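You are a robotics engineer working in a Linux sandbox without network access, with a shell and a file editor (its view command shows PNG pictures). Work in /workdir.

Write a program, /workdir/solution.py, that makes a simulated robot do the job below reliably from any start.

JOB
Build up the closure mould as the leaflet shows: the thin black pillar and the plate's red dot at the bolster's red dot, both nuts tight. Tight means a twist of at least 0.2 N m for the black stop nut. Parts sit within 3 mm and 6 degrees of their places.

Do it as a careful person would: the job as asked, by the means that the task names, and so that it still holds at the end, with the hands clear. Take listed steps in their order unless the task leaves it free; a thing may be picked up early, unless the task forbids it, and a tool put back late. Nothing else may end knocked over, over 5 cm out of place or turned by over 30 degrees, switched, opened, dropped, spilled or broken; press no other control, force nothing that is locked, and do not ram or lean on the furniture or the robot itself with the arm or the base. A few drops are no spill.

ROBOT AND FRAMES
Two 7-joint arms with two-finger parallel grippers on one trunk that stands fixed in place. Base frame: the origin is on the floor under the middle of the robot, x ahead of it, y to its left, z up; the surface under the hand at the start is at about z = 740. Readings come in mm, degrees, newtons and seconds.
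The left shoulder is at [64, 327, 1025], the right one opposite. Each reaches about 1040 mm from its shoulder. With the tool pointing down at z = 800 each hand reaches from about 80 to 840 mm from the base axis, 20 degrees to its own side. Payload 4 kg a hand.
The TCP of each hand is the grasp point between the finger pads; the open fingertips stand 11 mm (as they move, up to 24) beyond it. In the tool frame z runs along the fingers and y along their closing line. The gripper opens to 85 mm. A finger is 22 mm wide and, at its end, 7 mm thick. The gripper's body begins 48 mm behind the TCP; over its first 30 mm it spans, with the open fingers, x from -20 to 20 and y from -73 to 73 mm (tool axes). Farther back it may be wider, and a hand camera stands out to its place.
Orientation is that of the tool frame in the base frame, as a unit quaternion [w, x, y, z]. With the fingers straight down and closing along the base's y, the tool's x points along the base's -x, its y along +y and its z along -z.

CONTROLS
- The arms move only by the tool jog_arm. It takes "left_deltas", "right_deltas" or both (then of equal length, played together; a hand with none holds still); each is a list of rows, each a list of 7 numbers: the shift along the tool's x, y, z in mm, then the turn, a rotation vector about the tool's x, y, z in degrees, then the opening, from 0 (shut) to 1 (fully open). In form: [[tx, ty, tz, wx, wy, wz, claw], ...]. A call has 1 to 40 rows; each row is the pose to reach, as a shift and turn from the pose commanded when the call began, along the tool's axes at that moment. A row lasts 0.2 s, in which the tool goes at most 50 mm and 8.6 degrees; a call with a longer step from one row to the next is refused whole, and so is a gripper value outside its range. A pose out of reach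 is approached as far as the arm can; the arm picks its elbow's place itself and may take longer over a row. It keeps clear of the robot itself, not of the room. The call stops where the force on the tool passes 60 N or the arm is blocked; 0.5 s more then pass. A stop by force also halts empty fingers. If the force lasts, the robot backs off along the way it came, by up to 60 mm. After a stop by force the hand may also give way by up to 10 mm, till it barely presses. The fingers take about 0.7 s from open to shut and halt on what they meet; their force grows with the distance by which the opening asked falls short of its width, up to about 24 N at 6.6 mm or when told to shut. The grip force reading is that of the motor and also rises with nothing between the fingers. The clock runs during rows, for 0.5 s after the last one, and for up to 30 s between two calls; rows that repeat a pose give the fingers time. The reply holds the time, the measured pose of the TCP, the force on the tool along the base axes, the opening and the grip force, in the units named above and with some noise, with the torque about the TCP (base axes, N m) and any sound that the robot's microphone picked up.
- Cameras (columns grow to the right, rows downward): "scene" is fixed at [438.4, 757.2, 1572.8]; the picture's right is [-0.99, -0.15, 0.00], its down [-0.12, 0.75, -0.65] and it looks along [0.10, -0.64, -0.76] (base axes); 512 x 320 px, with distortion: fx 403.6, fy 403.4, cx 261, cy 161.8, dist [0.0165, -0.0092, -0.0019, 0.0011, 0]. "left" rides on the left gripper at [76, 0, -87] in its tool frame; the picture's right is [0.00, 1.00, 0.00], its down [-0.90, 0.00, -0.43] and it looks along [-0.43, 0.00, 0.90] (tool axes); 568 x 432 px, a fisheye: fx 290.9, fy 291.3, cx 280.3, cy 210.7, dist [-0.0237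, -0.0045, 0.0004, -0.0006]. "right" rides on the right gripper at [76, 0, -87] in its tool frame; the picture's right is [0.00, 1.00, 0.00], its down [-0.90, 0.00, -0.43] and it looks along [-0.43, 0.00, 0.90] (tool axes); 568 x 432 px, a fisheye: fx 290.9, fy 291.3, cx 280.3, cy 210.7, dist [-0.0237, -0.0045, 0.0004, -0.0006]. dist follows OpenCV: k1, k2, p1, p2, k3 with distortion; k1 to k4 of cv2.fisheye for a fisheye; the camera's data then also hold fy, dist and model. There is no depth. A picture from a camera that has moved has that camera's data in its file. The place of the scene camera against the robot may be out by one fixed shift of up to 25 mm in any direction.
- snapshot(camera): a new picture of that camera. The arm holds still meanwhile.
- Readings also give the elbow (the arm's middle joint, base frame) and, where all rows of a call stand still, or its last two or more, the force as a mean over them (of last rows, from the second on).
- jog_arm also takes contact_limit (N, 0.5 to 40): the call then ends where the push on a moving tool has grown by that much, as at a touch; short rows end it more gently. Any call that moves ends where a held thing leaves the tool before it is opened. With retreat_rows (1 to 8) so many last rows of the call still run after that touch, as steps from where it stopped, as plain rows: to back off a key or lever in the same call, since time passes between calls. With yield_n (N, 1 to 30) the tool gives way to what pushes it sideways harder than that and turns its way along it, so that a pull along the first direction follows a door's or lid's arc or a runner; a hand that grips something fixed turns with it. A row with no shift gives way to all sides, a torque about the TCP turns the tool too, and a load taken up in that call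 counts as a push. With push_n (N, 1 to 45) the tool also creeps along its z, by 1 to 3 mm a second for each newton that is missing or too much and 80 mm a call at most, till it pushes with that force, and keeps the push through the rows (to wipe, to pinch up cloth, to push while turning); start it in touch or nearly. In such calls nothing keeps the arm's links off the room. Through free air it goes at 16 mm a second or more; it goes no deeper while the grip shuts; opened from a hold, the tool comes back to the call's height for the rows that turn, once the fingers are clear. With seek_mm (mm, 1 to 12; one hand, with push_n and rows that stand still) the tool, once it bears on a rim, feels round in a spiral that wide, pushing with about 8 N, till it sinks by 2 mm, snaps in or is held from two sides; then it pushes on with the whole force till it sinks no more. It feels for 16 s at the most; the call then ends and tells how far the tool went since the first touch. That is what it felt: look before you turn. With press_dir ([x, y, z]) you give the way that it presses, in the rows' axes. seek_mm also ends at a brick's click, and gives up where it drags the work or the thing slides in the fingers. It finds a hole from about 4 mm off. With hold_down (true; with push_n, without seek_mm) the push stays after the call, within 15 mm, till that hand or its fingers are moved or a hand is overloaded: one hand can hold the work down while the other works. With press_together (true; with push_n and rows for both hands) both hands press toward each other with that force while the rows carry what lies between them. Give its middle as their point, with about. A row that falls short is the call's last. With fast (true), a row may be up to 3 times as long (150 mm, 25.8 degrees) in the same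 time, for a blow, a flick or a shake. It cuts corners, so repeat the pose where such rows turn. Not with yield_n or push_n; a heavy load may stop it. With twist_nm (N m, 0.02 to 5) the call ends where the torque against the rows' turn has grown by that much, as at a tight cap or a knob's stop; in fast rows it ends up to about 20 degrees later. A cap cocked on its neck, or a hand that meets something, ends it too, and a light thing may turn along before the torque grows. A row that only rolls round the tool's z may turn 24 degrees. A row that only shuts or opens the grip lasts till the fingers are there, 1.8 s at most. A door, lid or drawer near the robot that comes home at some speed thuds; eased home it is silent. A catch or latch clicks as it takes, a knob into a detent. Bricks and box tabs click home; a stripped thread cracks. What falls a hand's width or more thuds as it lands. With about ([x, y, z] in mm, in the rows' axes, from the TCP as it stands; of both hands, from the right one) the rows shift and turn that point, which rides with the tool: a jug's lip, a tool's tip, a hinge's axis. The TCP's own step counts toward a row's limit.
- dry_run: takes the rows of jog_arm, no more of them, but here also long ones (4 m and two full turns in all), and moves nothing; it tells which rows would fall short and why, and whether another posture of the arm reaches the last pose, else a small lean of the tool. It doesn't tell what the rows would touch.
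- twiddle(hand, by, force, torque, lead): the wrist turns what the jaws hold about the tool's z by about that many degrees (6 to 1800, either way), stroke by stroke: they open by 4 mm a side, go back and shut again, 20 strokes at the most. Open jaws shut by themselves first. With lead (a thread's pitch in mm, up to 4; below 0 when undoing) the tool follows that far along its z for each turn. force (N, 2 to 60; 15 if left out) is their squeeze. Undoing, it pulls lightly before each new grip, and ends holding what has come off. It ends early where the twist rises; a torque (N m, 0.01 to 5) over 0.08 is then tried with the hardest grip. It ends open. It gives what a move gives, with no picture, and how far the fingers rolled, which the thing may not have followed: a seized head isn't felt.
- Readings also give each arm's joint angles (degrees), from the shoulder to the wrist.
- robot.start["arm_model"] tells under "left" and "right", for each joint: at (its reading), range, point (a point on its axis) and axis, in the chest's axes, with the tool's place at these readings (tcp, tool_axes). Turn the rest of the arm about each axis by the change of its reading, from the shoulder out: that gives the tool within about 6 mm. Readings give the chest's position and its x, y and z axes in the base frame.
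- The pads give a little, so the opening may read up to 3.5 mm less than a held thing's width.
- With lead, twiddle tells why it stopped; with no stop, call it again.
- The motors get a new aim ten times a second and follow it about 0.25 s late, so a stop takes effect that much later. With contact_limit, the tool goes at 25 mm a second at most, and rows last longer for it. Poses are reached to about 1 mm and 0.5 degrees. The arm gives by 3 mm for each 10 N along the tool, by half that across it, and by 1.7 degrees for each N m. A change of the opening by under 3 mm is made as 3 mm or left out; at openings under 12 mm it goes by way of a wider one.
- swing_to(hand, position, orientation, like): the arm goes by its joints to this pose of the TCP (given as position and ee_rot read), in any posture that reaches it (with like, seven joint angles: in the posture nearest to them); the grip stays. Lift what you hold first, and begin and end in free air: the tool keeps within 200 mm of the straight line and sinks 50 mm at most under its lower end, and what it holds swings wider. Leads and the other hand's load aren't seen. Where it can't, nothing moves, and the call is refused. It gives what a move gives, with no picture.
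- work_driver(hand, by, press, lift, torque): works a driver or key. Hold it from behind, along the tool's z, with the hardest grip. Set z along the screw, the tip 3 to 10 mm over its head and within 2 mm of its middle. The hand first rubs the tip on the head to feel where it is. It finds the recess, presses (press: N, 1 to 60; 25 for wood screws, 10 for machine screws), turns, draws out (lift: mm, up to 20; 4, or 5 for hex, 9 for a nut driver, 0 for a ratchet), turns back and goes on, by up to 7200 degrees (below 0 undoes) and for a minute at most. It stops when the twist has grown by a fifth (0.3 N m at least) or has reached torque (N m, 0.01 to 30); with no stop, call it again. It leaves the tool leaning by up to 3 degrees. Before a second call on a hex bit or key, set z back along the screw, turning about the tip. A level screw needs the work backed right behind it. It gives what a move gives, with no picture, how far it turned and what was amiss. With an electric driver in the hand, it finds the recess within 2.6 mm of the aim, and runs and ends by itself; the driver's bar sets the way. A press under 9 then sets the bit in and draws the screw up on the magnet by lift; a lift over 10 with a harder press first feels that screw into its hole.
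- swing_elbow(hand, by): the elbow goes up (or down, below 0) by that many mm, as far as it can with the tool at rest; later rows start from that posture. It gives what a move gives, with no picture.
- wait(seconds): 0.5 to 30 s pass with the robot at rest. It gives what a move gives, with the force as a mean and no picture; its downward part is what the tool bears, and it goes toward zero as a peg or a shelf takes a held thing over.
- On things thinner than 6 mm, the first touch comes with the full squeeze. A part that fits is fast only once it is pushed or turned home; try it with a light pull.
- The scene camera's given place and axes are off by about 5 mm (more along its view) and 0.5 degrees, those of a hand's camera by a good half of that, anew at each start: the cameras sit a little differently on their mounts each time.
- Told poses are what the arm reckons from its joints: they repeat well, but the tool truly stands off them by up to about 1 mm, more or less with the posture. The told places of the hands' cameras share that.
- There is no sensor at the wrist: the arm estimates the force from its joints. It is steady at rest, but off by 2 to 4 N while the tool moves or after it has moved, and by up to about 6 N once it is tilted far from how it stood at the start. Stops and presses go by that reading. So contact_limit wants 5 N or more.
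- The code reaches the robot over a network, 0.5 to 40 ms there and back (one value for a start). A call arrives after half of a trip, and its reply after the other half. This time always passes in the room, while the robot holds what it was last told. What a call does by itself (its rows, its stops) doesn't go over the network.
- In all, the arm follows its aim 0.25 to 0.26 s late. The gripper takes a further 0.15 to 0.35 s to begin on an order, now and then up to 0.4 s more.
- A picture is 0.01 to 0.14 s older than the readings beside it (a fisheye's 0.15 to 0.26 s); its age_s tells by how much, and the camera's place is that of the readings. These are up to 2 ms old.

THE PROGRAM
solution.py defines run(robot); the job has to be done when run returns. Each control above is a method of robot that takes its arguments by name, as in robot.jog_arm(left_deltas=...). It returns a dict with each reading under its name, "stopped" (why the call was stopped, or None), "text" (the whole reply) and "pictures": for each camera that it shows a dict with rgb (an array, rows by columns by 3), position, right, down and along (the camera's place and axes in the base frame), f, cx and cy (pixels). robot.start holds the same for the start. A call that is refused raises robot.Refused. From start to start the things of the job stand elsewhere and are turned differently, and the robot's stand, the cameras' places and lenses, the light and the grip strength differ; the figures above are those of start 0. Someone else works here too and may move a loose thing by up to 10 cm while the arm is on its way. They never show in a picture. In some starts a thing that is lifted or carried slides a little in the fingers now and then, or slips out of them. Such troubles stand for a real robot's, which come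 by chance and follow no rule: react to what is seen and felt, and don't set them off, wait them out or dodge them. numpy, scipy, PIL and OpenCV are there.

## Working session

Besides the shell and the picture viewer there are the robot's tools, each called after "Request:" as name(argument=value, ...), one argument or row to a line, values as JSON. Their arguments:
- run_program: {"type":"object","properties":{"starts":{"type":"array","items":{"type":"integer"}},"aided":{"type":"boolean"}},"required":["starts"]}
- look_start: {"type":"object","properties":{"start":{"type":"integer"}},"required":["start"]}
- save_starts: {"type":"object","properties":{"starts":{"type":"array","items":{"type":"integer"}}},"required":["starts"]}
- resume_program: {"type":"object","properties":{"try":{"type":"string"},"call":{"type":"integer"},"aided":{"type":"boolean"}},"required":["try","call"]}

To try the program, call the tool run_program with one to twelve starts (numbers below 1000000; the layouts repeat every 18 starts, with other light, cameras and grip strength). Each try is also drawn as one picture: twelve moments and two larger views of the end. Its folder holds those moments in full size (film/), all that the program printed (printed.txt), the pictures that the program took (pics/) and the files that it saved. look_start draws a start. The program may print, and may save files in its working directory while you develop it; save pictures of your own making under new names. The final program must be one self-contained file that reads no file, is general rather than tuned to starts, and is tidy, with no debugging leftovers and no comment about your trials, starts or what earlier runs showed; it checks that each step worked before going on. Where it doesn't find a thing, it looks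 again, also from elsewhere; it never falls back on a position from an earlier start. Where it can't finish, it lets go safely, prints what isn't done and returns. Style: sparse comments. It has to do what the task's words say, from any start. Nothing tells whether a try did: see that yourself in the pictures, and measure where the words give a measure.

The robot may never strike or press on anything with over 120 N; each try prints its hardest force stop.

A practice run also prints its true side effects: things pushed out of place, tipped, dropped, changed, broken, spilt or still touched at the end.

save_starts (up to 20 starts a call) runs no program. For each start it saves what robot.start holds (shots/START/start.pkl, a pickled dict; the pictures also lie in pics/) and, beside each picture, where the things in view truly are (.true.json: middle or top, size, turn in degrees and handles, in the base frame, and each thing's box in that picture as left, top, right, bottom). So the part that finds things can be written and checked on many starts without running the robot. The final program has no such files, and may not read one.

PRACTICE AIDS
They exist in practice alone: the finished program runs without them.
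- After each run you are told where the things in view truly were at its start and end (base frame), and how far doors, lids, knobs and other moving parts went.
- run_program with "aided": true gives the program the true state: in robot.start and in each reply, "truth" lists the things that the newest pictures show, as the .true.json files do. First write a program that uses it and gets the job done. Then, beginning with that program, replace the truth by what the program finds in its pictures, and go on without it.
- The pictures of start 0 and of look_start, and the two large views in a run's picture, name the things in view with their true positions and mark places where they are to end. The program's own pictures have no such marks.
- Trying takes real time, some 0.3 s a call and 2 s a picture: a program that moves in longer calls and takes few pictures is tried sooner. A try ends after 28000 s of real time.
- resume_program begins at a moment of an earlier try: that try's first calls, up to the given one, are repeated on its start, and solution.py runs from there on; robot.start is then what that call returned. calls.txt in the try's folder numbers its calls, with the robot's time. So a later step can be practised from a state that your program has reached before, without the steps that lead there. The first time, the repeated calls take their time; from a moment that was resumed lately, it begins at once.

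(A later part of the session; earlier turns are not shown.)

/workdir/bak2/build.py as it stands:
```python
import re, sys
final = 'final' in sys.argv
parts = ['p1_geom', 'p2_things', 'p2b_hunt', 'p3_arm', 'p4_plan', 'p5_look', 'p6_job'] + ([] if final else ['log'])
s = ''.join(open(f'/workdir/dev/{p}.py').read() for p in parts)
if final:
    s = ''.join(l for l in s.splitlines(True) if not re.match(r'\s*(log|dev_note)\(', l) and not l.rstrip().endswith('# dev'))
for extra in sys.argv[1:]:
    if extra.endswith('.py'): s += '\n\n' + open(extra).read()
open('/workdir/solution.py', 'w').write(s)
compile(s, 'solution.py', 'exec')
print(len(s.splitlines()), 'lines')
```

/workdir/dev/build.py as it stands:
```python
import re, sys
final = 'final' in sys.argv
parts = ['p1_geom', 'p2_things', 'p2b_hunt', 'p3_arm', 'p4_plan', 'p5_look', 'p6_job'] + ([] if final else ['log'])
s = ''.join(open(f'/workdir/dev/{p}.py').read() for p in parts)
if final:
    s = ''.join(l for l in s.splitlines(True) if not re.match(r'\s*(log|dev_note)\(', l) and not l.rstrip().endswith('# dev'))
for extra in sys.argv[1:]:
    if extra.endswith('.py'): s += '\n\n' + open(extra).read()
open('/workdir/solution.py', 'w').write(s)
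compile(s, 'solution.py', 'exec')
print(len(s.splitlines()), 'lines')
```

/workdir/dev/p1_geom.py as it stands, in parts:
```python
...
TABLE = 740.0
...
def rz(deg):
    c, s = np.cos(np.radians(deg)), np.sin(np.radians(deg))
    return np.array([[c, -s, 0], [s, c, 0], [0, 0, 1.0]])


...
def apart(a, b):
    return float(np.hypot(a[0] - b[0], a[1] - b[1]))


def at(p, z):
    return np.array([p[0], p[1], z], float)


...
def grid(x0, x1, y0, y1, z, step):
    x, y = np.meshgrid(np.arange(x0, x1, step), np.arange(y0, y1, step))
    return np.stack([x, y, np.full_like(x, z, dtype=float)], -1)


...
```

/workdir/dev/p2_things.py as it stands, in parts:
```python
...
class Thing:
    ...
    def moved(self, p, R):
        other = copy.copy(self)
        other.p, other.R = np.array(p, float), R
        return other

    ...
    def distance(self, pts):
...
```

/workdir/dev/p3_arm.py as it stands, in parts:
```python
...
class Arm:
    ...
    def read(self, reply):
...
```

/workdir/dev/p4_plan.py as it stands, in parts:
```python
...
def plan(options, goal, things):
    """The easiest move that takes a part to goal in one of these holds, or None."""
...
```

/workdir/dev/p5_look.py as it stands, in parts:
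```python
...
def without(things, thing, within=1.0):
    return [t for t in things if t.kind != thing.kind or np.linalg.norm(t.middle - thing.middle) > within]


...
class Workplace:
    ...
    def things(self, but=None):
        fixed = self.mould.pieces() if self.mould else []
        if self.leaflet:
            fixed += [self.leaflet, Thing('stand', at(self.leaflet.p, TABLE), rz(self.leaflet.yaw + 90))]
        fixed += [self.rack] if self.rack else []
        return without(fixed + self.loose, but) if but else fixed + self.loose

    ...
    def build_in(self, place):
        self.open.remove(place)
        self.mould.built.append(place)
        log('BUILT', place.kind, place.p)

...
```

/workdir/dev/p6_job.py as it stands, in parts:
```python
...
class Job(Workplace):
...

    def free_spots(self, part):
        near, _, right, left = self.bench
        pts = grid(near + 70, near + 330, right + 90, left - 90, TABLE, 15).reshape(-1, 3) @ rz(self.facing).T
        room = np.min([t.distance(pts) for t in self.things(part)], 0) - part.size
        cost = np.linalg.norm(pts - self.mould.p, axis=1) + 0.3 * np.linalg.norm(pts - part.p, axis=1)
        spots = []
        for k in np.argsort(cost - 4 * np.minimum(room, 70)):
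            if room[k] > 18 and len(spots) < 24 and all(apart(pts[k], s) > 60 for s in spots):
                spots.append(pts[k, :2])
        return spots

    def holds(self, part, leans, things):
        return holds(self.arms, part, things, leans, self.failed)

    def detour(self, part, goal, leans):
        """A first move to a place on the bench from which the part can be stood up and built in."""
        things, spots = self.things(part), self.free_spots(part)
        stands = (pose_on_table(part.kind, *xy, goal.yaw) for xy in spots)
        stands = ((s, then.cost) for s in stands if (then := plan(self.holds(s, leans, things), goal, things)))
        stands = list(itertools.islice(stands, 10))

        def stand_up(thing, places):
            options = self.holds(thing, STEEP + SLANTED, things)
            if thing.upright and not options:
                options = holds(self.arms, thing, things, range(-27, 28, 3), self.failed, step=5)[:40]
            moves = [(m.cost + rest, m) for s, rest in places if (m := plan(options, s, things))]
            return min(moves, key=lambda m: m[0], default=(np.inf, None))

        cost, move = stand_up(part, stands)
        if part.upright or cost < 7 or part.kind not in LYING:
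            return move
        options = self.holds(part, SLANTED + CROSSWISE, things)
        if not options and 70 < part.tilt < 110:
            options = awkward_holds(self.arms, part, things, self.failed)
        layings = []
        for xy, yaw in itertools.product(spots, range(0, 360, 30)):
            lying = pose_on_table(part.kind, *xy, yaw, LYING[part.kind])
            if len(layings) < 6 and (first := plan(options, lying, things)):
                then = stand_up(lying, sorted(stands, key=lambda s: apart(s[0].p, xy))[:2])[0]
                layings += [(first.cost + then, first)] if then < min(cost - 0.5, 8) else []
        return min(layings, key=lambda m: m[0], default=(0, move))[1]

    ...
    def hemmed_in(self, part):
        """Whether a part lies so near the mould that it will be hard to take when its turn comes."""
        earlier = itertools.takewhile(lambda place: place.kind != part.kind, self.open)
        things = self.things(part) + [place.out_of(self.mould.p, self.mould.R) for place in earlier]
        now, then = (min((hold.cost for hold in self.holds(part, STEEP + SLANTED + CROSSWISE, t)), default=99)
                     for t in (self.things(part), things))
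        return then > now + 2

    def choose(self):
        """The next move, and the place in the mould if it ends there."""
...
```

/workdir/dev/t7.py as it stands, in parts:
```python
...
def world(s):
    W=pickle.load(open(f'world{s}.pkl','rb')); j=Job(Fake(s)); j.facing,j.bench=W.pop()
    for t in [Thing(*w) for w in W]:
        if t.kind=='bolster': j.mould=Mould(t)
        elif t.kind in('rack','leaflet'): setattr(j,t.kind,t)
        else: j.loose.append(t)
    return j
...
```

```bash
cd /workdir/dev; cat p4_plan.py; cat t7.py; cat t33.py
```

```text
# ---------------------------------------------------------------- planning

# Width between the pads, height of the fingertips, depth of the hold behind them, highest holds (standing, lying),
# length of the way into the part's place, and the push that it gets there.
Part = collections.namedtuple('Part', 'width tip hold highest entry push')
PARTS = {'core': Part(22, 44, 12, (62, 42), 16, 18),
         'pillar': Part(16, 58, 11, (75, 50), 26, 14),
         'thin pillar': Part(14, 58, 11, (75, 50), 26, 14),
         'spring': Part(25.5, 7, 8, (17,), 58, 9),
         'plate': Part(19.6, 22, 11, (35,), 33, 14),
         'ring': Part(35, 9.3, 4, (14,), 30, 9),
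         'nut': Part(27.6, 20, 4, (25,), 9, 6)}
SYMMETRY = {'core': 90, 'plate': 360}
REVERSIBLE = ('pillar', 'thin pillar', 'spring')

# The leaflet's order: part, places on the bolster, height over its deck. The first bore is at the red dot.
STEPS = [('core', POCKETS, -16), ('pillar', BORES[1:], -25.5), ('thin pillar', BORES[:1], -25.5), ('spring', BORES, 0),
         ('plate', [(0, 0)], 24.7), ('ring', POCKETS, 26.7), ('nut', STUDS, 34.7)]

# How far the hand may lean against the part's axis.
STEEP = [0, 5, -5, 12, -12, 24, -24]
SLANTED = [36, -36, 45, -45, 54, -54]
CROSSWISE = [sign * lean for lean in (66, 78, 90, 102, 114, 126, 135, 144) for sign in (1, -1)]

# held is the part in the tool frame. Awkward holds have a swing, by which the shutting fingers turn the part.
Hold = collections.namedtuple('Hold', 'cost arm part held opening swing', defaults=(None, None))
Move = collections.namedtuple('Move', Hold._fields + ('goal',))
Push = collections.namedtuple('Push', 'cost arm part start axes shift')


def hand_for(held, goal):
    """The tool pose that brings a held thing to goal."""
    R = goal.R @ held.R.T
    return goal.p - R @ held.p, R


def gaps(balls, things):
    found = [(balls[:, 2] - balls[:, 3]).min() - TABLE]
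    for thing in things:
        near = balls[np.linalg.norm(balls[:, :3] - thing.middle, axis=1) - balls[:, 3] < thing.size + 30]
        if len(near):
            found.append((thing.distance(near[:, :3]) - near[:, 3]).min())
    return np.array(found)


def hand_gaps(opening, p, R, things):
    return gaps(carried(hand_balls(opening), p, R), things)


def pose_cost(arm, p, R, opening, things, headroom):
    if R[2, 2] > -0.48 or abs(R[2, 1]) > 0.14:
        return np.inf
    strain = max(arm.strain(p, R), arm.strain(p + headroom * UP, R))
    if strain > 1:
        return np.inf
    room = hand_gaps(opening, p, R, things)
    if room.min() < 0.5:
        return np.inf
    roll = wrap(split(R)[0] - arm.bearing(p, R))
    return strain ** 2 + 2 * (np.maximum(1 - room / 10, 0) ** 2).sum() + 4 * (1 + R[2, 2]) + (roll / 200) ** 2


def grasp(part, spin, lean, highest):
    spec, R = PARTS[part.kind], part.R @ tool(spin, lean)
    if part.tilt > 150:
        # The lower corner of the fingertips goes beside the axis, at the end that is down.
        end = part.place([0, 0, part.height - 2.5]) + 11 * np.sign(R[2, 0]) * R[:, 0]
    else:
        height = spec.tip + spec.hold * np.cos(np.radians(lean)) + 11 * abs(np.sin(np.radians(lean)))
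        point = part.place([0, 0, min(height, highest) if part.upright else highest])
        floor = max(TABLE, point[2] - spec.width / 2) if abs(part.R[2, 2]) < 0.5 else TABLE
        end = point + spec.hold * R[:, 2]
        end[2] = max(end[2], floor + 2.5 + 11 * abs(R[2, 0]))
    return end - tip_length(spec.width) * R[:, 2], R


def holds(arms, part, things, leans, failed=(), heights=None, step=15):
    """The ways to take hold of a part, easiest first."""
    spec, period = PARTS[part.kind], SYMMETRY.get(part.kind, 15)
    ends = [part, part.flipped()] if part.kind in REVERSIBLE else [part]
    heights = heights or (spec.highest[:1] if part.upright else spec.highest[::-1])
    found = {}
    for end, lean, highest, spin in itertools.product(ends, leans, heights, range(0, 360, step)):
        if abs(end.R[2] @ rz(spin)[:, 1]) > 0.14:
            continue
        p, R = grasp(end, spin, lean, highest)
        extra = part.upright * abs(lean) / 24 + 1.5 * heights.index(highest)
        extra += 3 * sum(np.linalg.norm(p - q) < 10 and angle(R[:, 0], S[:, 0]) < 25 for q, S in failed)
        for arm in arms:
            cost, key = pose_cost(arm, p, R, spec.width + 12, things, 90) + extra, (arm, end, lean, highest, spin % period)
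            if cost < (found[key].cost if key in found else np.inf):
                found[key] = Hold(cost, arm, end, end.into(p, R), spec.width + 12)
    return sorted(found.values(), key=lambda hold: hold.cost)


def fits_in(part, things):
    return min(thing.distance(part.skin()).min() for thing in things) > -1.5


def awkward_holds(arms, part, things, failed=()):
    """Holds on a lying part off its middle, askew or by its ends, for where the plain ones have no room."""
    found, spare = [], part.height / 2 - 8
    for skew, off in itertools.product((0, 20, -20, 40, -40, 56, -56, 75, -75, 90), {0, 8, -8, spare, -spare}):
        swing = skew if abs(skew) < 60 else skew - 90 * np.sign(skew)
        if abs(off) > 8 and skew or not all(fits_in(part.swung(share * swing), things) for share in (0.5, 1)):
            continue
        for hold in holds(arms, part.swung(skew), things, SLANTED + CROSSWISE, failed, [part.height / 2 + off]):
            p, R = hand_for(hold.held, hold.part)
            opening = next((o for o in range(25, 86, 6) if hand_gaps(o, p, R, [part])[1] > 3.5), None)
            if opening and hand_gaps(opening, p, R, things).min() > 0.5:
                cost = hold.cost + abs(swing) / 20 + abs(skew) / 60 + abs(off) / 8
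                found.append(Hold(cost, hold.arm, part, part.swung(swing).into(p, R), opening, swing))
    return sorted(found, key=lambda hold: hold.cost)[:12]


def pushes(arms, part, things):
    """The ways to push a part along with the side of the shut fingers, easiest first."""
    skin, found = part.skin(), []
    for az, aside in itertools.product(heading(part.R[:, 2]) + np.arange(0, 360, 15), (0, 7, -7, 14, -14)):
        way, across, _ = rz(az).T
        behind = skin[abs((skin - part.middle) @ across - aside) < 14]
        back = ((part.middle - behind) @ way).max() + 19
        foot = at(part.middle + aside * across - back * way, behind[:, 2].min() + 2.5)
        extra = abs(aside) / 7 + 2 * np.linalg.norm(np.cross(part.R[:, 2], way)) * (abs(part.R[2, 2]) < 0.5)
        hands = [(arm, tool(az + side, lean)) for arm in arms for side in (90, -90) for lean in STEEP + SLANTED]
        hands = [(0, arm, foot + 11 * abs(R[2, 0]) * UP - tip_length(0) * R[:, 2], R) for arm, R in hands]
        for length in range(0, 131, 13):
            end = part.moved(part.p + max(length - 6, 0) * way, part.R)
            if not hands or not fits_in(end, things):
                break
            hands = [(max(cost, pose_cost(arm, p + length * way, R, 0, things, 80)), arm, p, R) for cost, arm, p, R in hands]
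            hands = sorted((hand for hand in hands if hand[0] < np.inf), key=lambda hand: hand[0])[:6]
            if hands and length > 30:
                cost, arm, p, R = hands[0]
                found.append(Push(cost + extra + length / 40, arm, end, p, R, length * way))
    return sorted(found, key=lambda push: push.cost)


def plan(options, goal, things):
    """The easiest move that takes a part to goal in one of these holds, or None."""
    best, headroom = None, 45 if goal.kind == 'nut' else 100
    for hold in options:
        if best and hold.cost > best.cost:
            break
        for spin in range(0, 360, SYMMETRY.get(goal.kind, 15)):
            end = goal.moved(goal.p, goal.R @ rz(spin))
            cost = hold.cost + pose_cost(hold.arm, *hand_for(hold.held, end), PARTS[goal.kind].width + 8, things, headroom)
            if cost < (best.cost if best else np.inf):
                best = Move(cost, *hold[1:], end)
    return best
from dv import *
import sys, dv
dv.VERBOSE=False
def world(s):
    W=pickle.load(open(f'world{s}.pkl','rb')); j=Job(Fake(s)); j.facing,j.bench=W.pop()
    for t in [Thing(*w) for w in W]:
        if t.kind=='bolster': j.mould=Mould(t)
        elif t.kind in('rack','leaflet'): setattr(j,t.kind,t)
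        else: j.loose.append(t)
    return j
def play(j,n=99):
    out=[]; left=len(j.open)
    while j.open and len(out)<40 and left-len(j.open)<n:
        kind=j.open[0].kind
        try: m,place=j.choose()
        except Astray as e: out.append('STUCK '+kind); j.open.pop(0); continue
        j.busy=m.arm; kind=m.part.kind
        if isinstance(m,Push):
            out.append('push'); j.loose=without(j.loose,m.part.moved(m.part.p-m.shift,m.part.R),10)+[m.part]; continue
        R=hand_for(m.held,m.part)[1]; S=hand_for(m.held,m.goal)[1]
        out.append(f"{kind[:2]}{m.arm.name[0].upper()}{m.cost:.1f}"+(f"/{-split(R)[1][1]:.0f},{-split(S)[1][1]:.0f}" if min(-R[2,2],-S[2,2])<.999 else '')+('' if place else '>'))
        j.loose=without(j.loose,m.part)
        if place: j.build_in(place)
        else: j.loose.append(m.goal)
    return out
if __name__=='__main__':
    for s in map(int,sys.argv[1:]):
        T0=time.time(); j=world(s); j.hemmed=[t for t in j.loose if j.hemmed_in(t)]; print(s,[t.kind for t in j.hemmed],round(time.time()-T0),*play(j),round(time.time()-T0))
from t7 import *
cv2.setNumThreads(1)
def staged(s,kind,rng):
    j=world(s)
    for k,places,z in STEPS:
        n=len(places) if k!=kind else rng.integers(len(places))
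        for _ in range(n):
            c=sorted([t for t in j.loose if t.kind==k],key=lambda t:apart(t.p,j.mould.p))
            j.loose=without(j.loose,c[0]); j.build_in(j.open[0])
        if k==kind: break
    return j
def case(i):
    rng=np.random.default_rng(i); s=(i*7%18)
    kind=['core','pillar','spring','nut','core','pillar','thin pillar','ring'][(i//18)%8]
    j=staged(s,kind,rng)
    part=sorted([t for t in j.loose if t.kind==kind],key=lambda t:apart(t.p,j.mould.p))[0]
    j.loose=without(j.loose,part); th=j.things()
    for _ in range(200):
        u=max(0,rng.uniform(-.5,1)); c=part.middle*(1-u)+u*j.mould.p
        c=c[:2]+rng.normal(size=2)*(90 if kind!='ring' else 30)
        tilt=LYING[kind] if kind!='ring' else rng.choice([0,180,90],p=[.4,.5,.1])
        t=pose_on_table(kind,*c,rng.uniform(0,360),tilt)
        gap=lambda t:min(o.distance(t.skin()).min() for o in th)
        want=rng.uniform(0,25)*(gap(t)<0)
        for k in range(20):
            if gap(t)>want: break
            t=max((t.moved(t.p+3*rz(a)[:,0],t.R) for a in range(0,360,45)),key=gap)
        x,y,_=t.middle@rz(j.facing)
        if gap(t)>0 and x>j.bench[0]+15: break
    # the other parts of this kind are left where they are, but only this one may be taken
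    others=[o for o in j.loose if o.kind==kind]
    for o in others: o.kind=o.kind+' '
    j.loose.append(t)
    return j,t,gap(t)
def one(i):
    j,t,g=case(i); T0=time.time(); out=[]; ok=False
    for n in range(6):
        try: m,place=j.choose()
        except Astray as e: out.append('STUCK'); break
        j.busy=m.arm
        j.loose=[o for o in j.loose if o.kind!=t.kind]
        if isinstance(m,Push):
            out.append(f'push{np.linalg.norm(m.shift):.0f}/{angle(m.shift,t.R[:,2]):.0f}:{m.cost:.1f}'); j.loose.append(m.part); continue
        out.append(('skew%d'%m.swing if m.swing is not None else '')+('in' if place else 'lay' if m.goal.tilt>45 else 'stand')+f'{m.cost:.1f}')
        if place: ok=True; break
        j.loose.append(m.goal)
    return ok,f"{i} w{(i*7%18)} {t.kind} t{t.tilt:.0f} ({t.middle[0]:.0f},{t.middle[1]:.0f}) far{min(apart(t.middle,a.shoulder) for a in j.arms):.0f} gap{g:.0f} "+' '.join(out)+f' {time.time()-T0:.0f}s',out
if __name__=='__main__':
    import multiprocessing as mp
    sel=range(int(sys.argv[1]),int(sys.argv[2])) if sys.argv[1]!='-' else list(map(int,sys.argv[2:]))
    n=0; lens=[]
    with mp.Pool(2) as p:
        for ok,l,out in p.imap(one,sel):
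            n+=ok; lens.append(len(out))
            if not ok or len(out)>3 or 'push' in l or sys.argv[1]=='-': print(l,flush=True)
    print(n,'of',len(sel),np.bincount(lens))
```

```bash
cd /workdir/dev; cat p3_arm.py; cat p5_look.py
```

```text
# ---------------------------------------------------------------- the arms

class Astray(Exception):
    """Something is not as it was thought to be, and the spot has to be looked at."""

    def __init__(self, what, spot, yaw=0.0):
        super().__init__(what)
        self.spot, self.yaw = np.array(spot), yaw


class Stuck(Exception):
    """The job cannot go on."""


def tip_length(width):
    """How far the fingertips stand beyond the TCP."""
    return np.sqrt(57.15 ** 2 - (width / 2 - 5.5) ** 2) - 32.8


@functools.lru_cache(maxsize=None)
def hand_balls(width):
    """The hand as balls (x, y, z, radius) in the tool frame."""
    w, t = width / 2, tip_length(width)
    elbow = (56 + 0.22 * w, -63 - 0.5 * w)
    bars = [((w + 3.5, t - 3.5), (w + 3.5, t - 35), 11, 3.5),
            ((w + 10.5, t - 9), (w + 10.5, t - 37), 10, 3.5),
            ((w + 7, t - 44), (w + 25, t - 49), 14, 7),
            ((w + 7, t - 48), (13, -75), 19.5, 7),
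            ((w + 25, t - 49), elbow, 15, 7),
            ((0, -62), (14, -62), 20, 14),
            ((0, -85), (30, -80), 20, 14),
            ((0, -125), (0, -330), 0, 42)]
    balls = [(79, 0, -95, 22), (-48, 0, -90, 17), (-48, 0, -106, 17),
             (56, -26, -152, 24), (56, 0, -152, 24), (56, 26, -152, 24)]
    balls += [(x, y, t - 1, 1) for x in (-10, 10) for y in (w + 1, w + 6, -w - 1, -w - 6)]
    for a, b, half, r in bars:
        for y, z in np.linspace(a, b, int(apart(a, b) / (1.6 * r)) + 2):
            for x in np.linspace(r - half, half - r, int(half / r) + 1) if half else [0]:
                balls += [(x, y, z, r), (x, -y, z, r)] if y else [(x, y, z, r)]
    return np.array(balls, float)


def carried(balls, p, R):
    return np.column_stack([p + balls[:, :3] @ R.T, balls[:, 3]])


class Arm:
    def __init__(self, robot, name):
        self.robot, self.name = robot, name
        self.side = 1 if name == 'left' else -1
        model, start = robot.start['arm_model'][name], robot.start
        points = np.array(model['point'])
        self.shoulder = np.array(start['chest position']) + at(points[0], points[1][2])
        self.upper = np.linalg.norm(points[3] - points[1])
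        self.fore = np.linalg.norm(points[5] - points[3])
        self.hand = np.linalg.norm(np.array(model['tcp']) - points[5])
        self.swing_sign = np.sign(model['axis'][0][2])
        self.roll_sign = -np.sign(np.dot(model['axis'][6], model['tool_axes'][2]))
        self.mount, self.mat = np.zeros(6), View(start['pictures'][name]).mat
        self.opening = 85.0
        self.held, self.gripped = None, 0.0
        self.barred = []
        self.read(start)

    def read(self, reply):
        self.p = np.array(reply[self.name + '_position'], float)
        self.R = Rotation.from_quat(np.roll(reply[self.name + '_ee_rot'], -1)).as_matrix()
        self.width = float(reply[self.name + '_width'])
        self.force = np.array(reply[self.name + '_ft_force'], float)
        self.joints = np.array(reply[self.name + '_joint angles'], float)
        self.stopped = reply.get('stopped')
        self.aim = self.p, self.R
        self.reply = reply  # dev
        return reply

    def take(self, held):
        self.held, self.gripped = held, min(self.width, PARTS[held.kind].width)

    def load(self):
        """The held thing in the base frame."""
        return self.held.out_of(self.p, self.R)

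    def body(self):
        """Hand and load as balls in the tool frame."""
        if self.held is None:
            return hand_balls(round(min(max(self.width, self.opening), 85)))
        pts = np.vstack(self.held.hulls())
        return np.vstack([hand_balls(round(self.width)), np.column_stack([pts, np.ones(len(pts))])])

    def snap(self):
        view = View(self.robot.snapshot(camera=self.name)['pictures'][self.name], self.mat)
        view.cover(carried(hand_balls(round(min(self.width, 85))), self.p, self.R))
        view.arm = self
        dev_picture(self)  # dev
        return view.shifted(self.mount)

    def wrist(self, p, R):
        return p - self.hand * R[:, 2]

    def bearing(self, p, R):
        return heading(self.wrist(p, R) - self.shoulder)

    def strain(self, p, R):
        """Zero for an easy pose, one at the limit of reach or of a joint, or close to the other arm."""
        wrist = self.wrist(p, R)
        line = wrist - self.shoulder
        d = np.linalg.norm(line)
        reach = max((d - (self.upper + self.fore - 60)) / 48, (240 - apart(wrist, self.shoulder * [1, -1, 1])) / 50)
        if d > self.upper + self.fore - 2 or d < 280 or any(np.linalg.norm(wrist - w) < 60 for w in self.barred):
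            return max(reach, 2.0)
        along = (d * d + self.upper ** 2 - self.fore ** 2) / (2 * d)
        line = line / d
        elbow = line * along + unit(UP - line * line[2]) * np.sqrt(self.upper ** 2 - along ** 2)
        out = unit(at(line, 0))
        slope = np.degrees(np.arcsin(elbow @ out / self.upper))
        fore = unit(line * d - elbow)
        bend = np.degrees(np.arccos(np.clip(fore @ R[:, 2], -1, 1)))
        hinge = unit(np.cross(fore, R[:, 2]))
        twist = np.degrees(np.arccos(np.clip(hinge @ [-out[1], out[0], 0], -1, 1)))
        roll = np.degrees(np.arccos(np.clip(-hinge @ R[:, 1], -1, 1)))
        return max(0.0, reach, (24 - slope) / 14, (40 - bend) / 20, (bend - 95) / 17, (twist - 60) / 45, (roll - 100) / 55)

    def jog(self, poses, **options):
        """Plays (position, axes) rows, given in the base frame."""
        claw = float(np.clip(self.opening / 85, 0, 1))
        for first in range(0, len(poses), 40):
            chunk, (p, R) = poses[first:first + 40], self.aim
            rows = [[*map(float, R.T @ (q - p)), *map(float, turn_of(R.T @ S)), claw] for q, S in chunk]
            self.read(self.robot.jog_arm(**{self.name + '_deltas': rows}, **options))
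            p, R = chunk[-1]
            dev_move(self, p, R, len(chunk), options)  # dev
            stopped = self.stopped
            self.check_grip()
            if stopped or first + 40 < len(poses) and not self.near(p, R, 10):
                return False
            if 'push_n' not in options and self.near(p, R, 2.5):
                # Rows count from the commanded pose, of which the reading is only a rough sign.
                self.aim = p + 0.3 * (self.p - p), turn(0.3 * turn_of(self.R @ R.T)) @ R
        return True

    def check_grip(self):
        if self.held and 'left the tool' in (self.stopped or ''):
            self.read(self.robot.wait(seconds=0.8))
        if self.held and self.width < self.gripped - 6:
            load, self.held = self.load(), None
            log('DROPPED', load.kind, load.middle)
            self.rise(50, step=12.0)
            raise Astray('the %s slipped out of the fingers' % load.kind, load.middle, load.yaw)

    def near(self, p, R, within):
        return np.linalg.norm(self.p - p) < within and np.linalg.norm(turn_of(self.R.T @ R)) < within * 0.7

    def rows(self, goals, step):
        """Straight rows through the goals, turning the way that keeps the last joint off its stops."""
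        poses, (p, R) = [], self.aim
        az, tilt = split(R)
        roll = self.roll_sign * self.joints[6]
        roll += wrap(az - self.bearing(p, R) - roll)
        for q, S in goals:
            new_az, new_tilt = split(S)
            new_roll = wrap(new_az - self.bearing(q, S))
            swing = wrap(self.bearing(q, S) - self.bearing(p, R)) + new_roll - roll
            if abs(wrap(swing)) < 20:
                new_roll, swing = new_roll + wrap(swing) - swing, wrap(swing)
            n = int(max(np.linalg.norm(q - p) / step, np.hypot(swing, np.linalg.norm(new_tilt - tilt)) / 7.5)) + 1
            for s in np.arange(1, n + 1) / n:
                poses.append((p + s * (q - p), rz(az + s * swing) @ turn(tilt + s * (new_tilt - tilt)) @ FLIP))
            p, R, az, tilt, roll = q, S, new_az, new_tilt, new_roll
        return poses

    def go(self, *goals, step=20.0, rest=1, **options):
        poses = self.rows(goals, step)
        return self.jog(poses + poses[-1:] * rest, **options)

    def settle(self, p, R, step=10.0):
        for _ in range(3):
            if not self.go((p, R), step=step) or self.near(p, R, 1.0):
                break

    def grip(self, opening):
        self.opening = opening
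        self.jog([self.aim] * 2)

    def rise(self, by, **options):
        return self.go((self.aim[0] + by * UP, self.aim[1]), **options)

    def unfold(self, p, R):
        """Goes to a pose in the plain elbow-up posture."""
        like = [float(self.swing_sign * self.bearing(p, R)), 30.0, 0.0, 80.0, 0.0, 60.0, 0.0]
        quat = np.roll(Rotation.from_matrix(R).as_quat(), 1)
        try:
            self.read(self.robot.swing_to(hand=self.name, position=p.tolist(), orientation=quat.tolist(), like=like))
        except self.robot.Refused:
            log('swing refused')
            self.go((p, R), step=40.0)


# ---------------------------------------------------------------- the workplace

def without(things, thing, within=1.0):
    return [t for t in things if t.kind != thing.kind or np.linalg.norm(t.middle - thing.middle) > within]


def nearest(views, thing, count=3):
    showing = [v for v in views if v.sample(v.open, thing.middle[None, None])[0, 0] > 0.5]
    return sorted(showing or views, key=lambda v: apart(v.p, thing.middle))[:count]


def refine(thing, views, others, slack=4.0):
    """Fits a thing that rests on something; sets sure if the pictures bear it out."""
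    spin = {'plate': 2, 'rack': 2, 'bolster': 2, 'core': 6}.get(thing.kind, 0 if abs(thing.R[2, 2]) > 0.99 else 6)
    lean = 0.5 * ('pillar' in thing.kind)
    # The highlight on lying steel is a stronger edge than its sides, which only the colour shows.
    glaring = COLOURS.get(thing.kind) == 'steel' and not thing.upright and thing.middle[2] < TABLE + 18
    views = [view.tinted() if glaring else view for view in nearest(views, thing)]
    seen = fit(thing, views, [slack, slack, 0.3, lean, lean, spin], others=others)[0]
    seen.sure = seen.share > (0.2 if glaring else 0.31)
    return seen


def evident(part, views):
    """Whether a fitted part is really there: steel by its edges alone, a painted part by its colour too."""
    colour, top = COLOURS.get(part.kind, 'steel'), part.solids[-1]
    if colour == 'steel':
        return part.share > 0.44
    pts = part.place(circle(0, 0, top.z1 - 1, top.a - 2)[None, :, :3])
    return part.share > 0.33 and max(view.sample(view.maps[colour], pts).mean() for view in views) > 0.25


class Workplace:
    """What is known of the bench, and the ways to get about over it and to look at it."""

    def __init__(self, robot):
        self.arms = [Arm(robot, 'left'), Arm(robot, 'right')]
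        self.facing, self.bench = find_bench([View(pic) for pic in robot.start['pictures'].values()])
        self.mould = self.leaflet = self.rack = self.busy = None
        self.loose, self.doubted, self.sightings = [], [], {}
        self.open = [Thing(kind, [*xy, DECK + z]) for kind, places, z in STEPS for xy in places]

    def things(self, but=None):
        fixed = self.mould.pieces() if self.mould else []
        if self.leaflet:
            fixed += [self.leaflet, Thing('stand', at(self.leaflet.p, TABLE), rz(self.leaflet.yaw + 90))]
        fixed += [self.rack] if self.rack else []
        return without(fixed + self.loose, but) if but else fixed + self.loose

    def due(self):
        """The open places of the present step, in the mould's frame."""
        return [place for place in self.open if place.kind == self.open[0].kind]

    def missing(self, kind):
        return sum(t.kind == kind for t in self.open) - sum(t.kind == kind for t in self.loose)

    def build_in(self, place):
        self.open.remove(place)
        self.mould.built.append(place)
        log('BUILT', place.kind, place.p)

    # ------------------------------------------------------------ getting about

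    def parking(self, arm):
        az = arm.side * 55 + 0.5 * self.facing
        return at(arm.shoulder, 1080) + 430 * rz(az)[:, 0], tool(az)

    def route(self, arm, p, R, margin):
        """Rows up, across and down that keep hand and load clear of everything."""
        body, things = arm.body(), self.things()
        step = 40.0 if arm.held is None else 30.0
        best = np.inf, None
        for rise, bulge in sorted(itertools.product((0, 25, 50, 80, 120, 170, 240), (0, -70, 70, -150, 150)),
                                  key=lambda c: c[0] + abs(c[1])):
            z = min(arm.p[2], p[2]) + rise + margin
            legs = [(at(arm.p, max(z, arm.p[2])), arm.R), (at(p, max(z, p[2])), R)]
            climb = len(arm.rows(legs[:1], step)) - 1
            if bulge:
                across = arm.rows(legs, step)[climb:]
                q, S = across[len(across) // 2]
                legs.insert(1, (q + bulge * unit(at(q - arm.shoulder, 0)), S))
            across = arm.rows(legs, step)[climb:]
            strain = max(arm.strain(q, S) for q, S in across)
            room = min(gaps(carried(body, q, S), things).min() for q, S in across)
            fault = max(strain - 1.05, 0) + max(22 - room, 0) / 8
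            if fault < best[0] - 0.02:
                best = fault, legs, across
                note = rise, bulge, strain, room  # dev
            if fault == 0:
                break
        log('  route', np.array(note))
        rows = arm.rows((self.lowered(arm, best[2]) if arm.held and not margin else best[1]) + [(p, R)], step)
        return rows + rows[-1:] * 2

    def lowered(self, arm, rows):
        """The same way with the load kept low, yet above all loose things, which may have been moved."""
        body, things = arm.body(), self.things()
        tallest = max((t.skin()[:, 2].max() for t in self.loose), default=TABLE)
        floor = arm.p[2] + max(tallest + 6, TABLE + 45) - arm.load().skin()[:, 2].min()
        needed = [next((z for z in np.arange(floor, q[2], 8) if arm.strain(at(q, z), S) < 1
                        and gaps(carried(body, at(q, z), S), things).min() > 22), q[2]) for q, S in rows]
        steps = abs(np.arange(len(rows))[:, None] - np.arange(len(rows)))
        heights = (needed - 40 * np.maximum(steps - 1, 0)).max(1)
        log('  lowered', np.round(heights).astype(int), 'from', round(rows[0][0][2]))
        return [(at(q, z), S) for (q, S), z in zip(rows, heights)]

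    def travel(self, arm, p, R):
        if self.busy not in (None, arm):
            self.travel(self.busy, *self.parking(self.busy))
        self.busy = arm
        for margin in (0, 50, 100):
            arm.jog(self.route(arm, p, R, margin))
            if arm.near(p, R, 7):
                return
            log('  off the route', arm.stopped)
            arm.go((at(arm.p, max(arm.p[2], 1000)), arm.R))
            arm.unfold(*self.parking(arm))
        arm.barred.append(arm.wrist(p, R))
        raise Astray('the %s arm does not get to its place' % arm.name, p)

    # ------------------------------------------------------------ taking pictures

    def view_pose(self, spot, eye):
        """An arm and a pose that bring its camera near to eye, with spot in sight."""
        options, things = [], self.things()
        for arm, lean, aside in itertools.product(self.arms, (40, 25, 12, 0), (0, 40, -40, 80, -80)):
            R, out = tool(self.facing + aside, lean), unit(at(eye - arm.shoulder, 0))
            for shift in (0, -40, 40, -80, 80, -130, 130, -200, -300):
                p = eye + shift * out - R @ CAMERA_AT
                if arm.strain(p, R) < 0.75 and hand_gaps(85, p, R, things).min() > 30:
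                    off = angle(spot - eye - shift * out, R @ SIGHT)
                    cost = abs(shift) / 50 + off / 30 + abs(aside) / 100 + lean / 100 + apart(spot, arm.shoulder) / 150
                    options.append((cost, arm, p, R))
                    break
        return min(options, key=lambda o: o[0], default=[None] * 4)[1:]

    def pictures_from(self, poses):
        views = []
        for arm in sorted(self.arms, key=lambda a: a is not self.busy):
            mine = [(p, R) for owner, p, R in poses if owner is arm]
            while mine:
                mine.sort(key=lambda pose: apart(pose[0], arm.p))
                arm.opening = 85.0
                with contextlib.suppress(Astray):
                    self.travel(arm, *mine.pop(0))
                    views.append(arm.snap())
        return views

    def sweep(self, offset):
        near, _, right, left = self.bench
        sides = np.linspace(max(right + 150, -520), min(left - 150, 520), 5) + offset
        spots = [rz(self.facing) @ [near + x + offset, y, TABLE] for x in (40, 290) for y in sides]
        return self.pictures_from([self.view_pose(spot, at(spot, 1120)) for spot in spots])

    def look_round(self, spot, first=45):
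        eyes = [at(spot, 1070) + 135 * rz(self.facing + first + 90 * k)[:, 0] for k in range(4)]
        return self.pictures_from([self.view_pose(at(spot, 770), eye) for eye in eyes])

    def calibrate(self, arm, thing):
        """Finds the camera's place on the hand from views of one thing with the hand rolled."""
        centre = thing.place([0, 0, thing.solids[0].z1])
        for lean in (0, 10, 20, 30):
            R = tool(heading(centre - arm.shoulder), lean)
            p = centre - (130 + lean) * R[:, 2]
            poses = [(p, R @ rz(roll)) for roll in (-95, 0, 95)]
            if all(arm.strain(q, S) < 0.9 and hand_gaps(85, q, S, self.things()).min() > 20 for q, S in poses):
                break
        else:
            return thing
        views, seen = self.pictures_from([(arm, *pose) for pose in poses]), thing
        for slack in (5, 2):
            seen, mount = fit(seen, views, [slack, slack, 0.2, 0, 0, slack / 2], mount_slack=[2.2, 2.2, 4, 0.4, 0.4, 0.4])
        log('calibrated', arm.name, thing.kind, mount, seen.p, seen.yaw, seen.share)
        if seen.share < 0.4:
            return thing
        arm.mount = mount
        return seen

    # ------------------------------------------------------------ taking stock

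    def find(self, views, look, count=1, least=0.5):
        area = self.bench + [8, -8, 8, -8]
        area[1] = min(area[1], area[0] + 600)
        return search(views, look, area, self.facing, self.things(), count, least)

    def get_bearings(self):
        """Finds bench, bolster and leaflet and calibrates the cameras; returns the pictures of the bench."""
        views = []
        for offset in (0, 70):
            views += self.sweep(offset)
            self.facing, self.bench = find_bench(views)
            if found := self.find(views, 'bolster', least=0.6):
                break
        else:
            raise Stuck('the bolster is not to be found')
        self.mould = Mould(found[0])
        self.leaflet = next(iter(self.find(views, 'leaflet', least=0.7)), None)
        for arm in sorted(self.arms, key=lambda a: a is not self.busy):
            self.mould = self.calibrate(arm, self.mould)
            if arm.mount.any():
                self.sightings[arm] = self.mould
        if not self.sightings:
            raise Stuck('the bolster does not show clearly from close by')
        views = [view.shifted(view.arm.mount) for view in views]
        if self.leaflet:
            self.leaflet = fit(self.leaflet, views, [8, 8, 0, 0.5, 0.5, 2])[0]
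            log('leaflet', self.leaflet.p, self.leaflet.yaw, self.leaflet.share)
        return views

    def admit(self, part):
        """Adds a part to the loose ones, unless its place is taken or has proved empty."""
        taken = min(t.distance(part.middle) for t in self.things()) < 3
        if self.missing(part.kind) and not taken and not self.disproved(part):
            self.loose.append(part)

    def disproved(self, part):
        return len(self.doubted) - len(without(self.doubted, part, 10)) > 1

    def find_plate(self, views):
        for plate in self.find(views, 'plate', least=0.55) if self.missing('plate') else []:
            plate = refine(plate, views, self.things())
            if plate.sure:
                self.admit(plate)

    def find_pillars(self, views):
        if self.rack is None:
            self.rack = next((refine(t, views, []) for t in self.find(views, 'rack', least=0.55)), None)
        for x in SLOTS if self.rack else []:
            foot = self.rack.place([x, 0, 6])
            pts, close = foot + np.arange(45, 84, 4)[None, :, None] * UP, nearest(views, Thing('pillar', foot))
            dark = np.mean([view.sample(view.maps['dark'], pts).mean() for view in close])
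            pillar = refine(Thing('thin pillar' if dark > 0.25 else 'pillar', foot), close, [self.rack], 1.5)
            log('  slot', dark, pillar.share)
            if pillar.sure:
                self.admit(pillar)

    def take_stock(self, views):
        """Finds the parts that stand or lie as they were laid out."""
        self.find_plate(views)
        self.find_pillars(views)
        for kind in ('spring', 'ring', 'core', 'nut'):
            known, look = self.things(), 'lying nut' if kind == 'nut' else kind
            found = [refine(t, views, known) for t in self.find(views, look, self.missing(kind) + 4, 0.4)]
            found.sort(key=lambda t: -t.score - 0.7 * t.share)
            log('  found', kind, *['%.2f/%.2f(%.0f,%.0f)' % (t.score, t.share, *t.middle[:2]) for t in found])
            for part in found:
                if part.score + 0.7 * part.share > 0.87 and min(t.distance(part.middle) for t in known) > 10:
                    self.admit(part)
        dev_note('stock', *self.things())

    def survey(self):
        views = self.get_bearings()
        for offset in (70, -50, None):
            self.take_stock(views)
            if offset is None or len(self.loose) == len(self.open):
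                return
            views += self.sweep(offset)

    # ------------------------------------------------------------ finding what has fallen or been moved

    def seat(self, place, views):
        """The part that shows at an open place, if any, and how high it stands over its seat."""
        mould = fit(self.mould, views, [1, 1, 0.5, 0, 0, 0.3])[0]
        goal = place.out_of(mould.p, mould.R)
        slack = [0.6, 0.6, 3, 0.7, 0.7, 2 * (goal.kind in SYMMETRY)]
        fits = [fit(goal.moved(goal.p + dz * UP, goal.R), views, slack, others=mould.pieces())[0]
                for dz in range(0, PARTS[goal.kind].entry + 1, 7)]
        part = max(fits, key=lambda t: t.share - 0.08 * (t.p[2] > goal.p[2] + 4))
        log('  seat', goal.kind, place.p, *['%.1f:%.2f' % (t.p[2] - goal.p[2], t.share) for t in fits], evident(part, views), 'true err', dev_true(goal))
        return (part, part.p[2] - goal.p[2]) if evident(part, views) else (None, np.inf)

    def review(self, spot, views):
        """Checks what is believed to be near spot against pictures taken round it."""
        if self.rack and apart(self.rack.p, spot) < 200 and not refine(self.rack, views, self.things(self.rack)).sure:
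            old, self.rack = self.rack, None
            self.loose = [t for t in self.loose if old.distance(t.p) > 0]
        checked = [refine(t, views, self.things(t), 2.0) if apart(t.middle, spot) < 200 else t for t in self.loose]
        log('  review', *['%s %.2f' % (t.kind, t.share) for t in checked if t not in self.loose])
        self.loose = [t for t, old in zip(checked, self.loose) if t is old or t.sure and not self.disproved(t)]
        if apart(self.mould.p, spot) < 220:
            for place in self.due():
                part, high = self.seat(place, views) if self.missing(place.kind) else (None, 0)
                if part and high < 3 and part.share > 0.55 and place.kind != 'nut':
                    self.build_in(place)
                elif part and not self.disproved(part):
                    self.loose = without(self.loose, part, 10) + [part]
        self.find_plate(views)
        if self.rack is None or apart(self.rack.p, spot) < 200:
            self.find_pillars(views)

    def at_rest(self, part, views):
        """A hunted part, in one of its plain poses on the bench if it is near to one."""
        if part.kind in REVERSIBLE and part.tilt > 90:
            part = part.flipped()
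        tilt, known = min((0, LYING[part.kind], 180), key=lambda t: abs(t - part.tilt)), self.things()
        rest = pose_on_table(part.kind, *part.middle[:2], heading(part.R[:, 2]) if tilt % 180 else part.yaw, tilt)
        axis = rest.place(np.linspace(2, rest.height - 2, 8)[:, None] * UP)
        if (abs(tilt - part.tilt) < 16 and abs(rest.middle[2] - part.middle[2]) < 6
                and min(t.distance(axis).min() for t in known) > 3):
            return refine(rest, views, known, 2.0)
        return part

    def hunt(self, views, kind, spot=None):
        """Poses in which a part of this kind seems to show, near spot or anywhere on the bench."""
        near, far, right, left = self.bench
        pts = grid(near, min(far, near + 650), right, left, TABLE, 4).reshape(-1, 3) @ rz(self.facing).T
        if spot is not None:
            pts = pts[np.hypot(*(pts - spot)[:, :2].T) < 280]
        hunt = Hunt(views, kind, self.things())
        found = hunt.among(np.vstack([pts + z * UP for z in range(8, 130, 4)]))
        return [t for t in found if not self.disproved(t) and (spot is None or t.score > hunt.least and t.share > 0.3)]

    def hunt_plate(self, views, spot, yaw):
        """Fits the plate under the spot where it was last, at any height."""
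        fits = [fit(Thing('plate', at(spot, z), rz(yaw)), views, [10, 10, 6, 6, 6, 8], others=self.things())[0]
                for z in np.arange(TABLE, TABLE + 120, 10)]
        fits = [fit(t, views, [4, 4, 4, 4, 4, 3], others=self.things())[0] for t in fits]
        log('  plate', *['%.0f:%.2f' % (t.p[2], t.share) for t in fits])
        return [t for t in sorted(fits, key=lambda t: -t.share) if t.share > 0.45]

    def recover(self, spot, yaw=0.0):
        """Looks round a spot, then farther afield, until every part of the present step is known again."""
        kind, spots, offsets = self.open[0].kind, [spot, spot], [0, 70]
        for looks in range(12):
            if not spots and not offsets:
                return
            if not spots:
                views = self.sweep(offsets.pop(0))
                self.find_plate(views)
                leads = [t.middle for t in self.hunt(views, kind)] if kind != 'plate' else []
                spots = [p for k, p in enumerate(leads) if all(apart(p, q) > 80 for q in leads[:k])][:3] + [self.mould.p]
            spot, leads = spots.pop(0), []
            views = self.look_round(spot, 45 * ((looks + len(self.doubted) + 1) % 2))
            if len(views) < 2:
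                continue
            self.review(spot, views)
            for lost in [k for k in PARTS if self.missing(k)]:
                for part in self.hunt_plate(views, spot, yaw)[:1] if lost == 'plate' else self.hunt(views, lost, spot)[:1]:
                    if apart(part.middle, spot) > 130:
                        leads.append(part.middle)
                    else:
                        self.loose.append(part if lost == 'plate' else self.at_rest(part, views))
                        log('  FOUND', lost, self.loose[-1].middle, self.loose[-1].tilt, 'true err', dev_true(self.loose[-1]))
            dev_note('recover', *self.things())
            if not leads and not self.missing(kind):
                return
            spots = leads + spots
```

```bash
cd /workdir/dev; mkdir -p ../bak4; cp p*.py ../bak4/; export OMP_NUM_THREADS=1 OPENBLAS_NUM_THREADS=1
cat > t54.py <<'E'
from t7 import *
import multiprocessing as mp
def one(s):
    j=world(s); j.hemmed=[t for t in j.loose if j.hemmed_in(t)]
    out=[]; total=0; T0=time.time()
    while j.open and len(out)<60:
        kind=j.open[0].kind
        try: m,place=j.choose()
        except Astray as e: out.append('STUCK '+kind); j.open.pop(0); continue
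        j.busy=m.arm; kind=m.part.kind
        if isinstance(m,Push):
            out.append('push'); j.loose=without(j.loose,m.part.moved(m.part.p-m.shift,m.part.R),10)+[m.part]; continue
        d=apart(m.part.middle,m.goal.p); total+=d
        if not place or kind=='nut':
            x=(m.goal.p@rz(j.facing))[0]-j.bench[0]
            over=min(j.mould.distance(at(m.part.middle+u*(m.goal.p-m.part.middle),770)) for u in np.linspace(0,1,30))
            out.append(f"{kind[:2]}{m.arm.name[0].upper()}{m.cost:.1f}:{d:.0f}"+('' if place else f'>(x{x:.0f}{" OVER" if over<20 else ""})'))
        j.loose=without(j.loose,m.part)
        if place: j.build_in(place)
        else: j.loose.append(m.goal)
    return s,total,out,time.time()-T0
if __name__=='__main__':
    with mp.Pool(2) as p:
        T=0
        for s,total,out,t in p.imap(one,range(18)):
            print(s,round(total),*out,f'{t:.0f}s',flush=True); T+=total
    print(T)
E
time python t54.py
```

```text
0 5758 nuL1.3:47>(x136) nuL3.4:427>(x70 OVER) nuL0.0:305 nuL3.3:539>(x190 OVER) nuR0.1:134 10s
1 6185 riR0.6:166>(x160 OVER) nuL0.1:54>(x100) nuR3.2:106>(x160) nuL0.0:204 nuL3.2:664>(x190 OVER) nuR0.0:134 12s
2 6294 spR6.5:473>(x70 OVER) nuR3.7:193>(x70) nuL0.8:164 nuL0.2:159>(x122) nuL3.1:499>(x190 OVER) nuR0.2:196 10s
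3 5632 nuR3.9:199>(x325) nuR0.1:202 nuR3.6:142>(x100) nuR0.0:310 7s
4 5795 nuL3.3:442>(x175 OVER) nuR0.0:297 nuL3.2:571>(x175 OVER) nuR0.0:137 10s
5 5304 nuR4.0:427>(x175 OVER) nuR0.0:292 nuL3.3:403>(x325 OVER) nuL0.3:165 10s
6 5183 nuL3.4:274>(x310) nuL0.0:149 nuL4.5:221>(x310) nuL0.0:274 9s
7 6462 nuL0.2:129>(x92) nuL3.4:331>(x70) nuL0.3:229 nuL0.1:232>(x92) nuL3.1:488>(x190 OVER) nuR0.6:189 10s
8 5943 nuL3.4:254>(x295) nuL0.0:162 nuL0.3:109>(x87) nuR3.3:433>(x175 OVER) nuR0.0:136 10s
9 7084 plL5.1:918>(x325) riL2.2:200>(x70) riL2.1:191>(x85) nuL0.6:29>(x141) nuL3.4:265>(x325 OVER) nuL0.1:144 nuL3.7:415>(x325 OVER) nuL0.1:169 11s
10 5845 nuL0.1:61>(x147) nuR3.1:409>(x70 OVER) nuL0.0:300 nuL3.8:199>(x160) nuL0.0:276 11s
11 5622 nuR0.2:43>(x78) nuR3.4:330>(x325 OVER) nuR0.0:168 nuL3.1:355>(x325 OVER) nuR0.0:151 11s
12 5998 nuL0.2:46>(x53) nuL3.2:437>(x115) nuL0.2:330 nuL0.1:322>(x85) nuL3.2:446>(x250 OVER) nuR0.0:144 11s
13 6192 nuR3.5:229>(x70) nuL0.0:166 nuL3.1:594>(x190 OVER) nuR0.0:134 9s
14 5688 nuL3.4:301>(x310 OVER) nuL0.1:137 nuL3.9:168>(x220) nuL0.0:338 9s
15 5802 nuL3.3:264>(x70) nuL0.3:225 nuR3.1:499>(x70) nuR0.7:170 8s
16 5398 nuR3.6:120>(x160) nuL0.0:107 nuL3.5:459>(x175 OVER) nuR0.0:142 10s
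17 6353 riR2.7:188>(x265) nuL3.1:386>(x250 OVER) nuR0.2:305 nuL0.3:26>(x117) nuR3.3:420>(x85) nuR0.0:164 13s
106540.68697082555
real	3m10.894s
user	6m12.610s
sys	0m0.590s
```

```bash
cd /workdir/dev; export OMP_NUM_THREADS=1 OPENBLAS_NUM_THREADS=1
python - <<'E'
s=open('p6_job.py').read()
old=s[s.index("    def free_spots(self, part):"):s.index("    def holds(self, part, leans, things):")]
new='''    def free_spots(self, part):
        """Places on the bench with room for a part, those on its way to the mould and well inside the edge first."""
        near, _, right, left = self.bench
        pts = grid(near + 70, near + 330, right + 90, left - 90, TABLE, 15).reshape(-1, 3) @ rz(self.facing).T
        room = np.min([t.distance(pts) for t in self.things(part)], 0) - part.size
        way = np.linalg.norm(pts - self.mould.p, axis=1) + np.linalg.norm(pts - part.p, axis=1)
        edge = np.maximum(near + 180 - pts @ rz(self.facing)[:, 0], 0)
        spots = []
        for k in np.argsort(way + 0.7 * edge - 4 * np.minimum(room, 70)):
            if room[k] > 18 and len(spots) < 24 and all(apart(pts[k], s) > 60 for s in spots):
                spots.append(pts[k, :2])
        return spots

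'''
s=s.replace(old,new)
s=s.replace('''        stands = ((s, then.cost) for s in stands if (then := plan(self.holds(s, leans, things), goal, things)))
''','''        stands = ((s, then.cost) for s in stands if (then := plan(self.holds(s, leans, things), goal, things)))
''')
s=s.replace('''            moves = [(m.cost + rest, m) for s, rest in places if (m := plan(options, s, things))]
''','''            moves = [(m.cost + rest + roundabout(thing.p, s.p), m) for s, rest in places if (m := plan(options, s, things))]
''')
s=s.replace('''        def stand_up(thing, places):
''','''        def roundabout(start, via):
            return (apart(start, via) + apart(via, goal.p) - apart(start, goal.p)) / 150

        def stand_up(thing, places):
''')
s=s.replace('''                then = stand_up(lying, sorted(stands, key=lambda s: apart(s[0].p, xy))[:2])[0]
                layings += [(first.cost + then, first)] if then < min(cost - 0.5, 8) else []
''','''                then = stand_up(lying, sorted(stands, key=lambda s: apart(s[0].p, xy))[:2])[0]
                layings += [(first.cost + then + roundabout(part.p, xy), first)] if then < min(cost - 0.5, 8) else []
''')
open('p6_job.py','w').write(s)
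E
python build.py; time python t54.py
```

```text
1932 lines
0 4913 nuL1.3:50>(x166) nuL3.6:64>(x220) nuL0.0:86 nuL3.6:105>(x160) nuL0.3:302 9s
1 5815 riR0.7:155>(x175 OVER) nuL0.1:84>(x147) nuR3.3:62>(x145) nuL0.0:94 nuL3.7:323>(x70) nuR0.0:243 11s
2 5527 spR6.5:311>(x160) nuR3.8:32>(x70) nuL0.8:126 nuL0.2:159>(x122) nuL3.6:176>(x70) nuR0.2:177 9s
3 5409 nuR4.4:97>(x160) nuR0.0:96 nuR3.6:184>(x160) nuR0.0:253 7s
4 5048 nuL4.0:124>(x190) nuL0.0:124 nuL3.8:197>(x205) nuL0.0:254 10s
5 4610 nuR4.2:55>(x160) nuL0.0:88 nuL4.0:145>(x175) nuL0.0:304 11s
6 4993 nuL4.0:128>(x160) nuL0.0:104 nuL4.5:221>(x310) nuL0.0:274 9s
7 5714 nuL0.3:48>(x130) nuL3.4:142>(x205) nuL0.3:89 nuL0.2:152>(x130) nuR3.4:262>(x70) nuR0.6:159 9s
8 5458 nuL4.1:44>(x70) nuL0.0:122 nuL0.3:19>(x102) nuR3.4:255>(x70) nuR0.0:169 10s
9 6650 plL5.1:918>(x325) riL2.2:137>(x160) riL2.1:227>(x130) nuL0.6:47>(x129) nuL4.2:67>(x205) nuL0.0:109 nuL4.3:213>(x205) nuL0.0:269 12s
10 5273 nuL0.1:61>(x147) nuR3.4:0>(x130) nuL0.0:142 nuL4.0:174>(x130) nuL0.0:295 11s
11 5187 nuR0.2:43>(x78) nuR3.5:75>(x145) nuR0.0:121 nuR3.3:123>(x130) nuR0.0:250 12s
12 5090 nuL0.2:46>(x53) nuL3.9:109>(x175) nuL0.0:85 nuL0.2:48>(x167) nuL3.8:0>(x175) nuL0.0:529 12s
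13 5724 nuR3.6:53>(x70) nuR0.0:138 nuL3.9:187>(x145) nuR0.0:275 10s
14 5424 nuR3.8:69>(x175) nuL0.0:132 nuL4.0:172>(x175) nuL0.0:307 10s
15 5235 nuL3.7:41>(x70) nuL0.3:121 nuR3.1:275>(x70) nuR0.7:155 8s
16 5044 nuR3.7:17>(x70) nuL0.0:122 nuL4.2:85>(x160) nuR0.0:250 10s
17 5509 riR2.7:184>(x265) nuL3.8:26>(x70) nuR0.2:121 nuL0.3:26>(x117) nuR3.3:124>(x70) nuR0.0:215 13s
96620.3249832635
real	3m15.524s
user	6m19.786s
sys	0m0.609s
```

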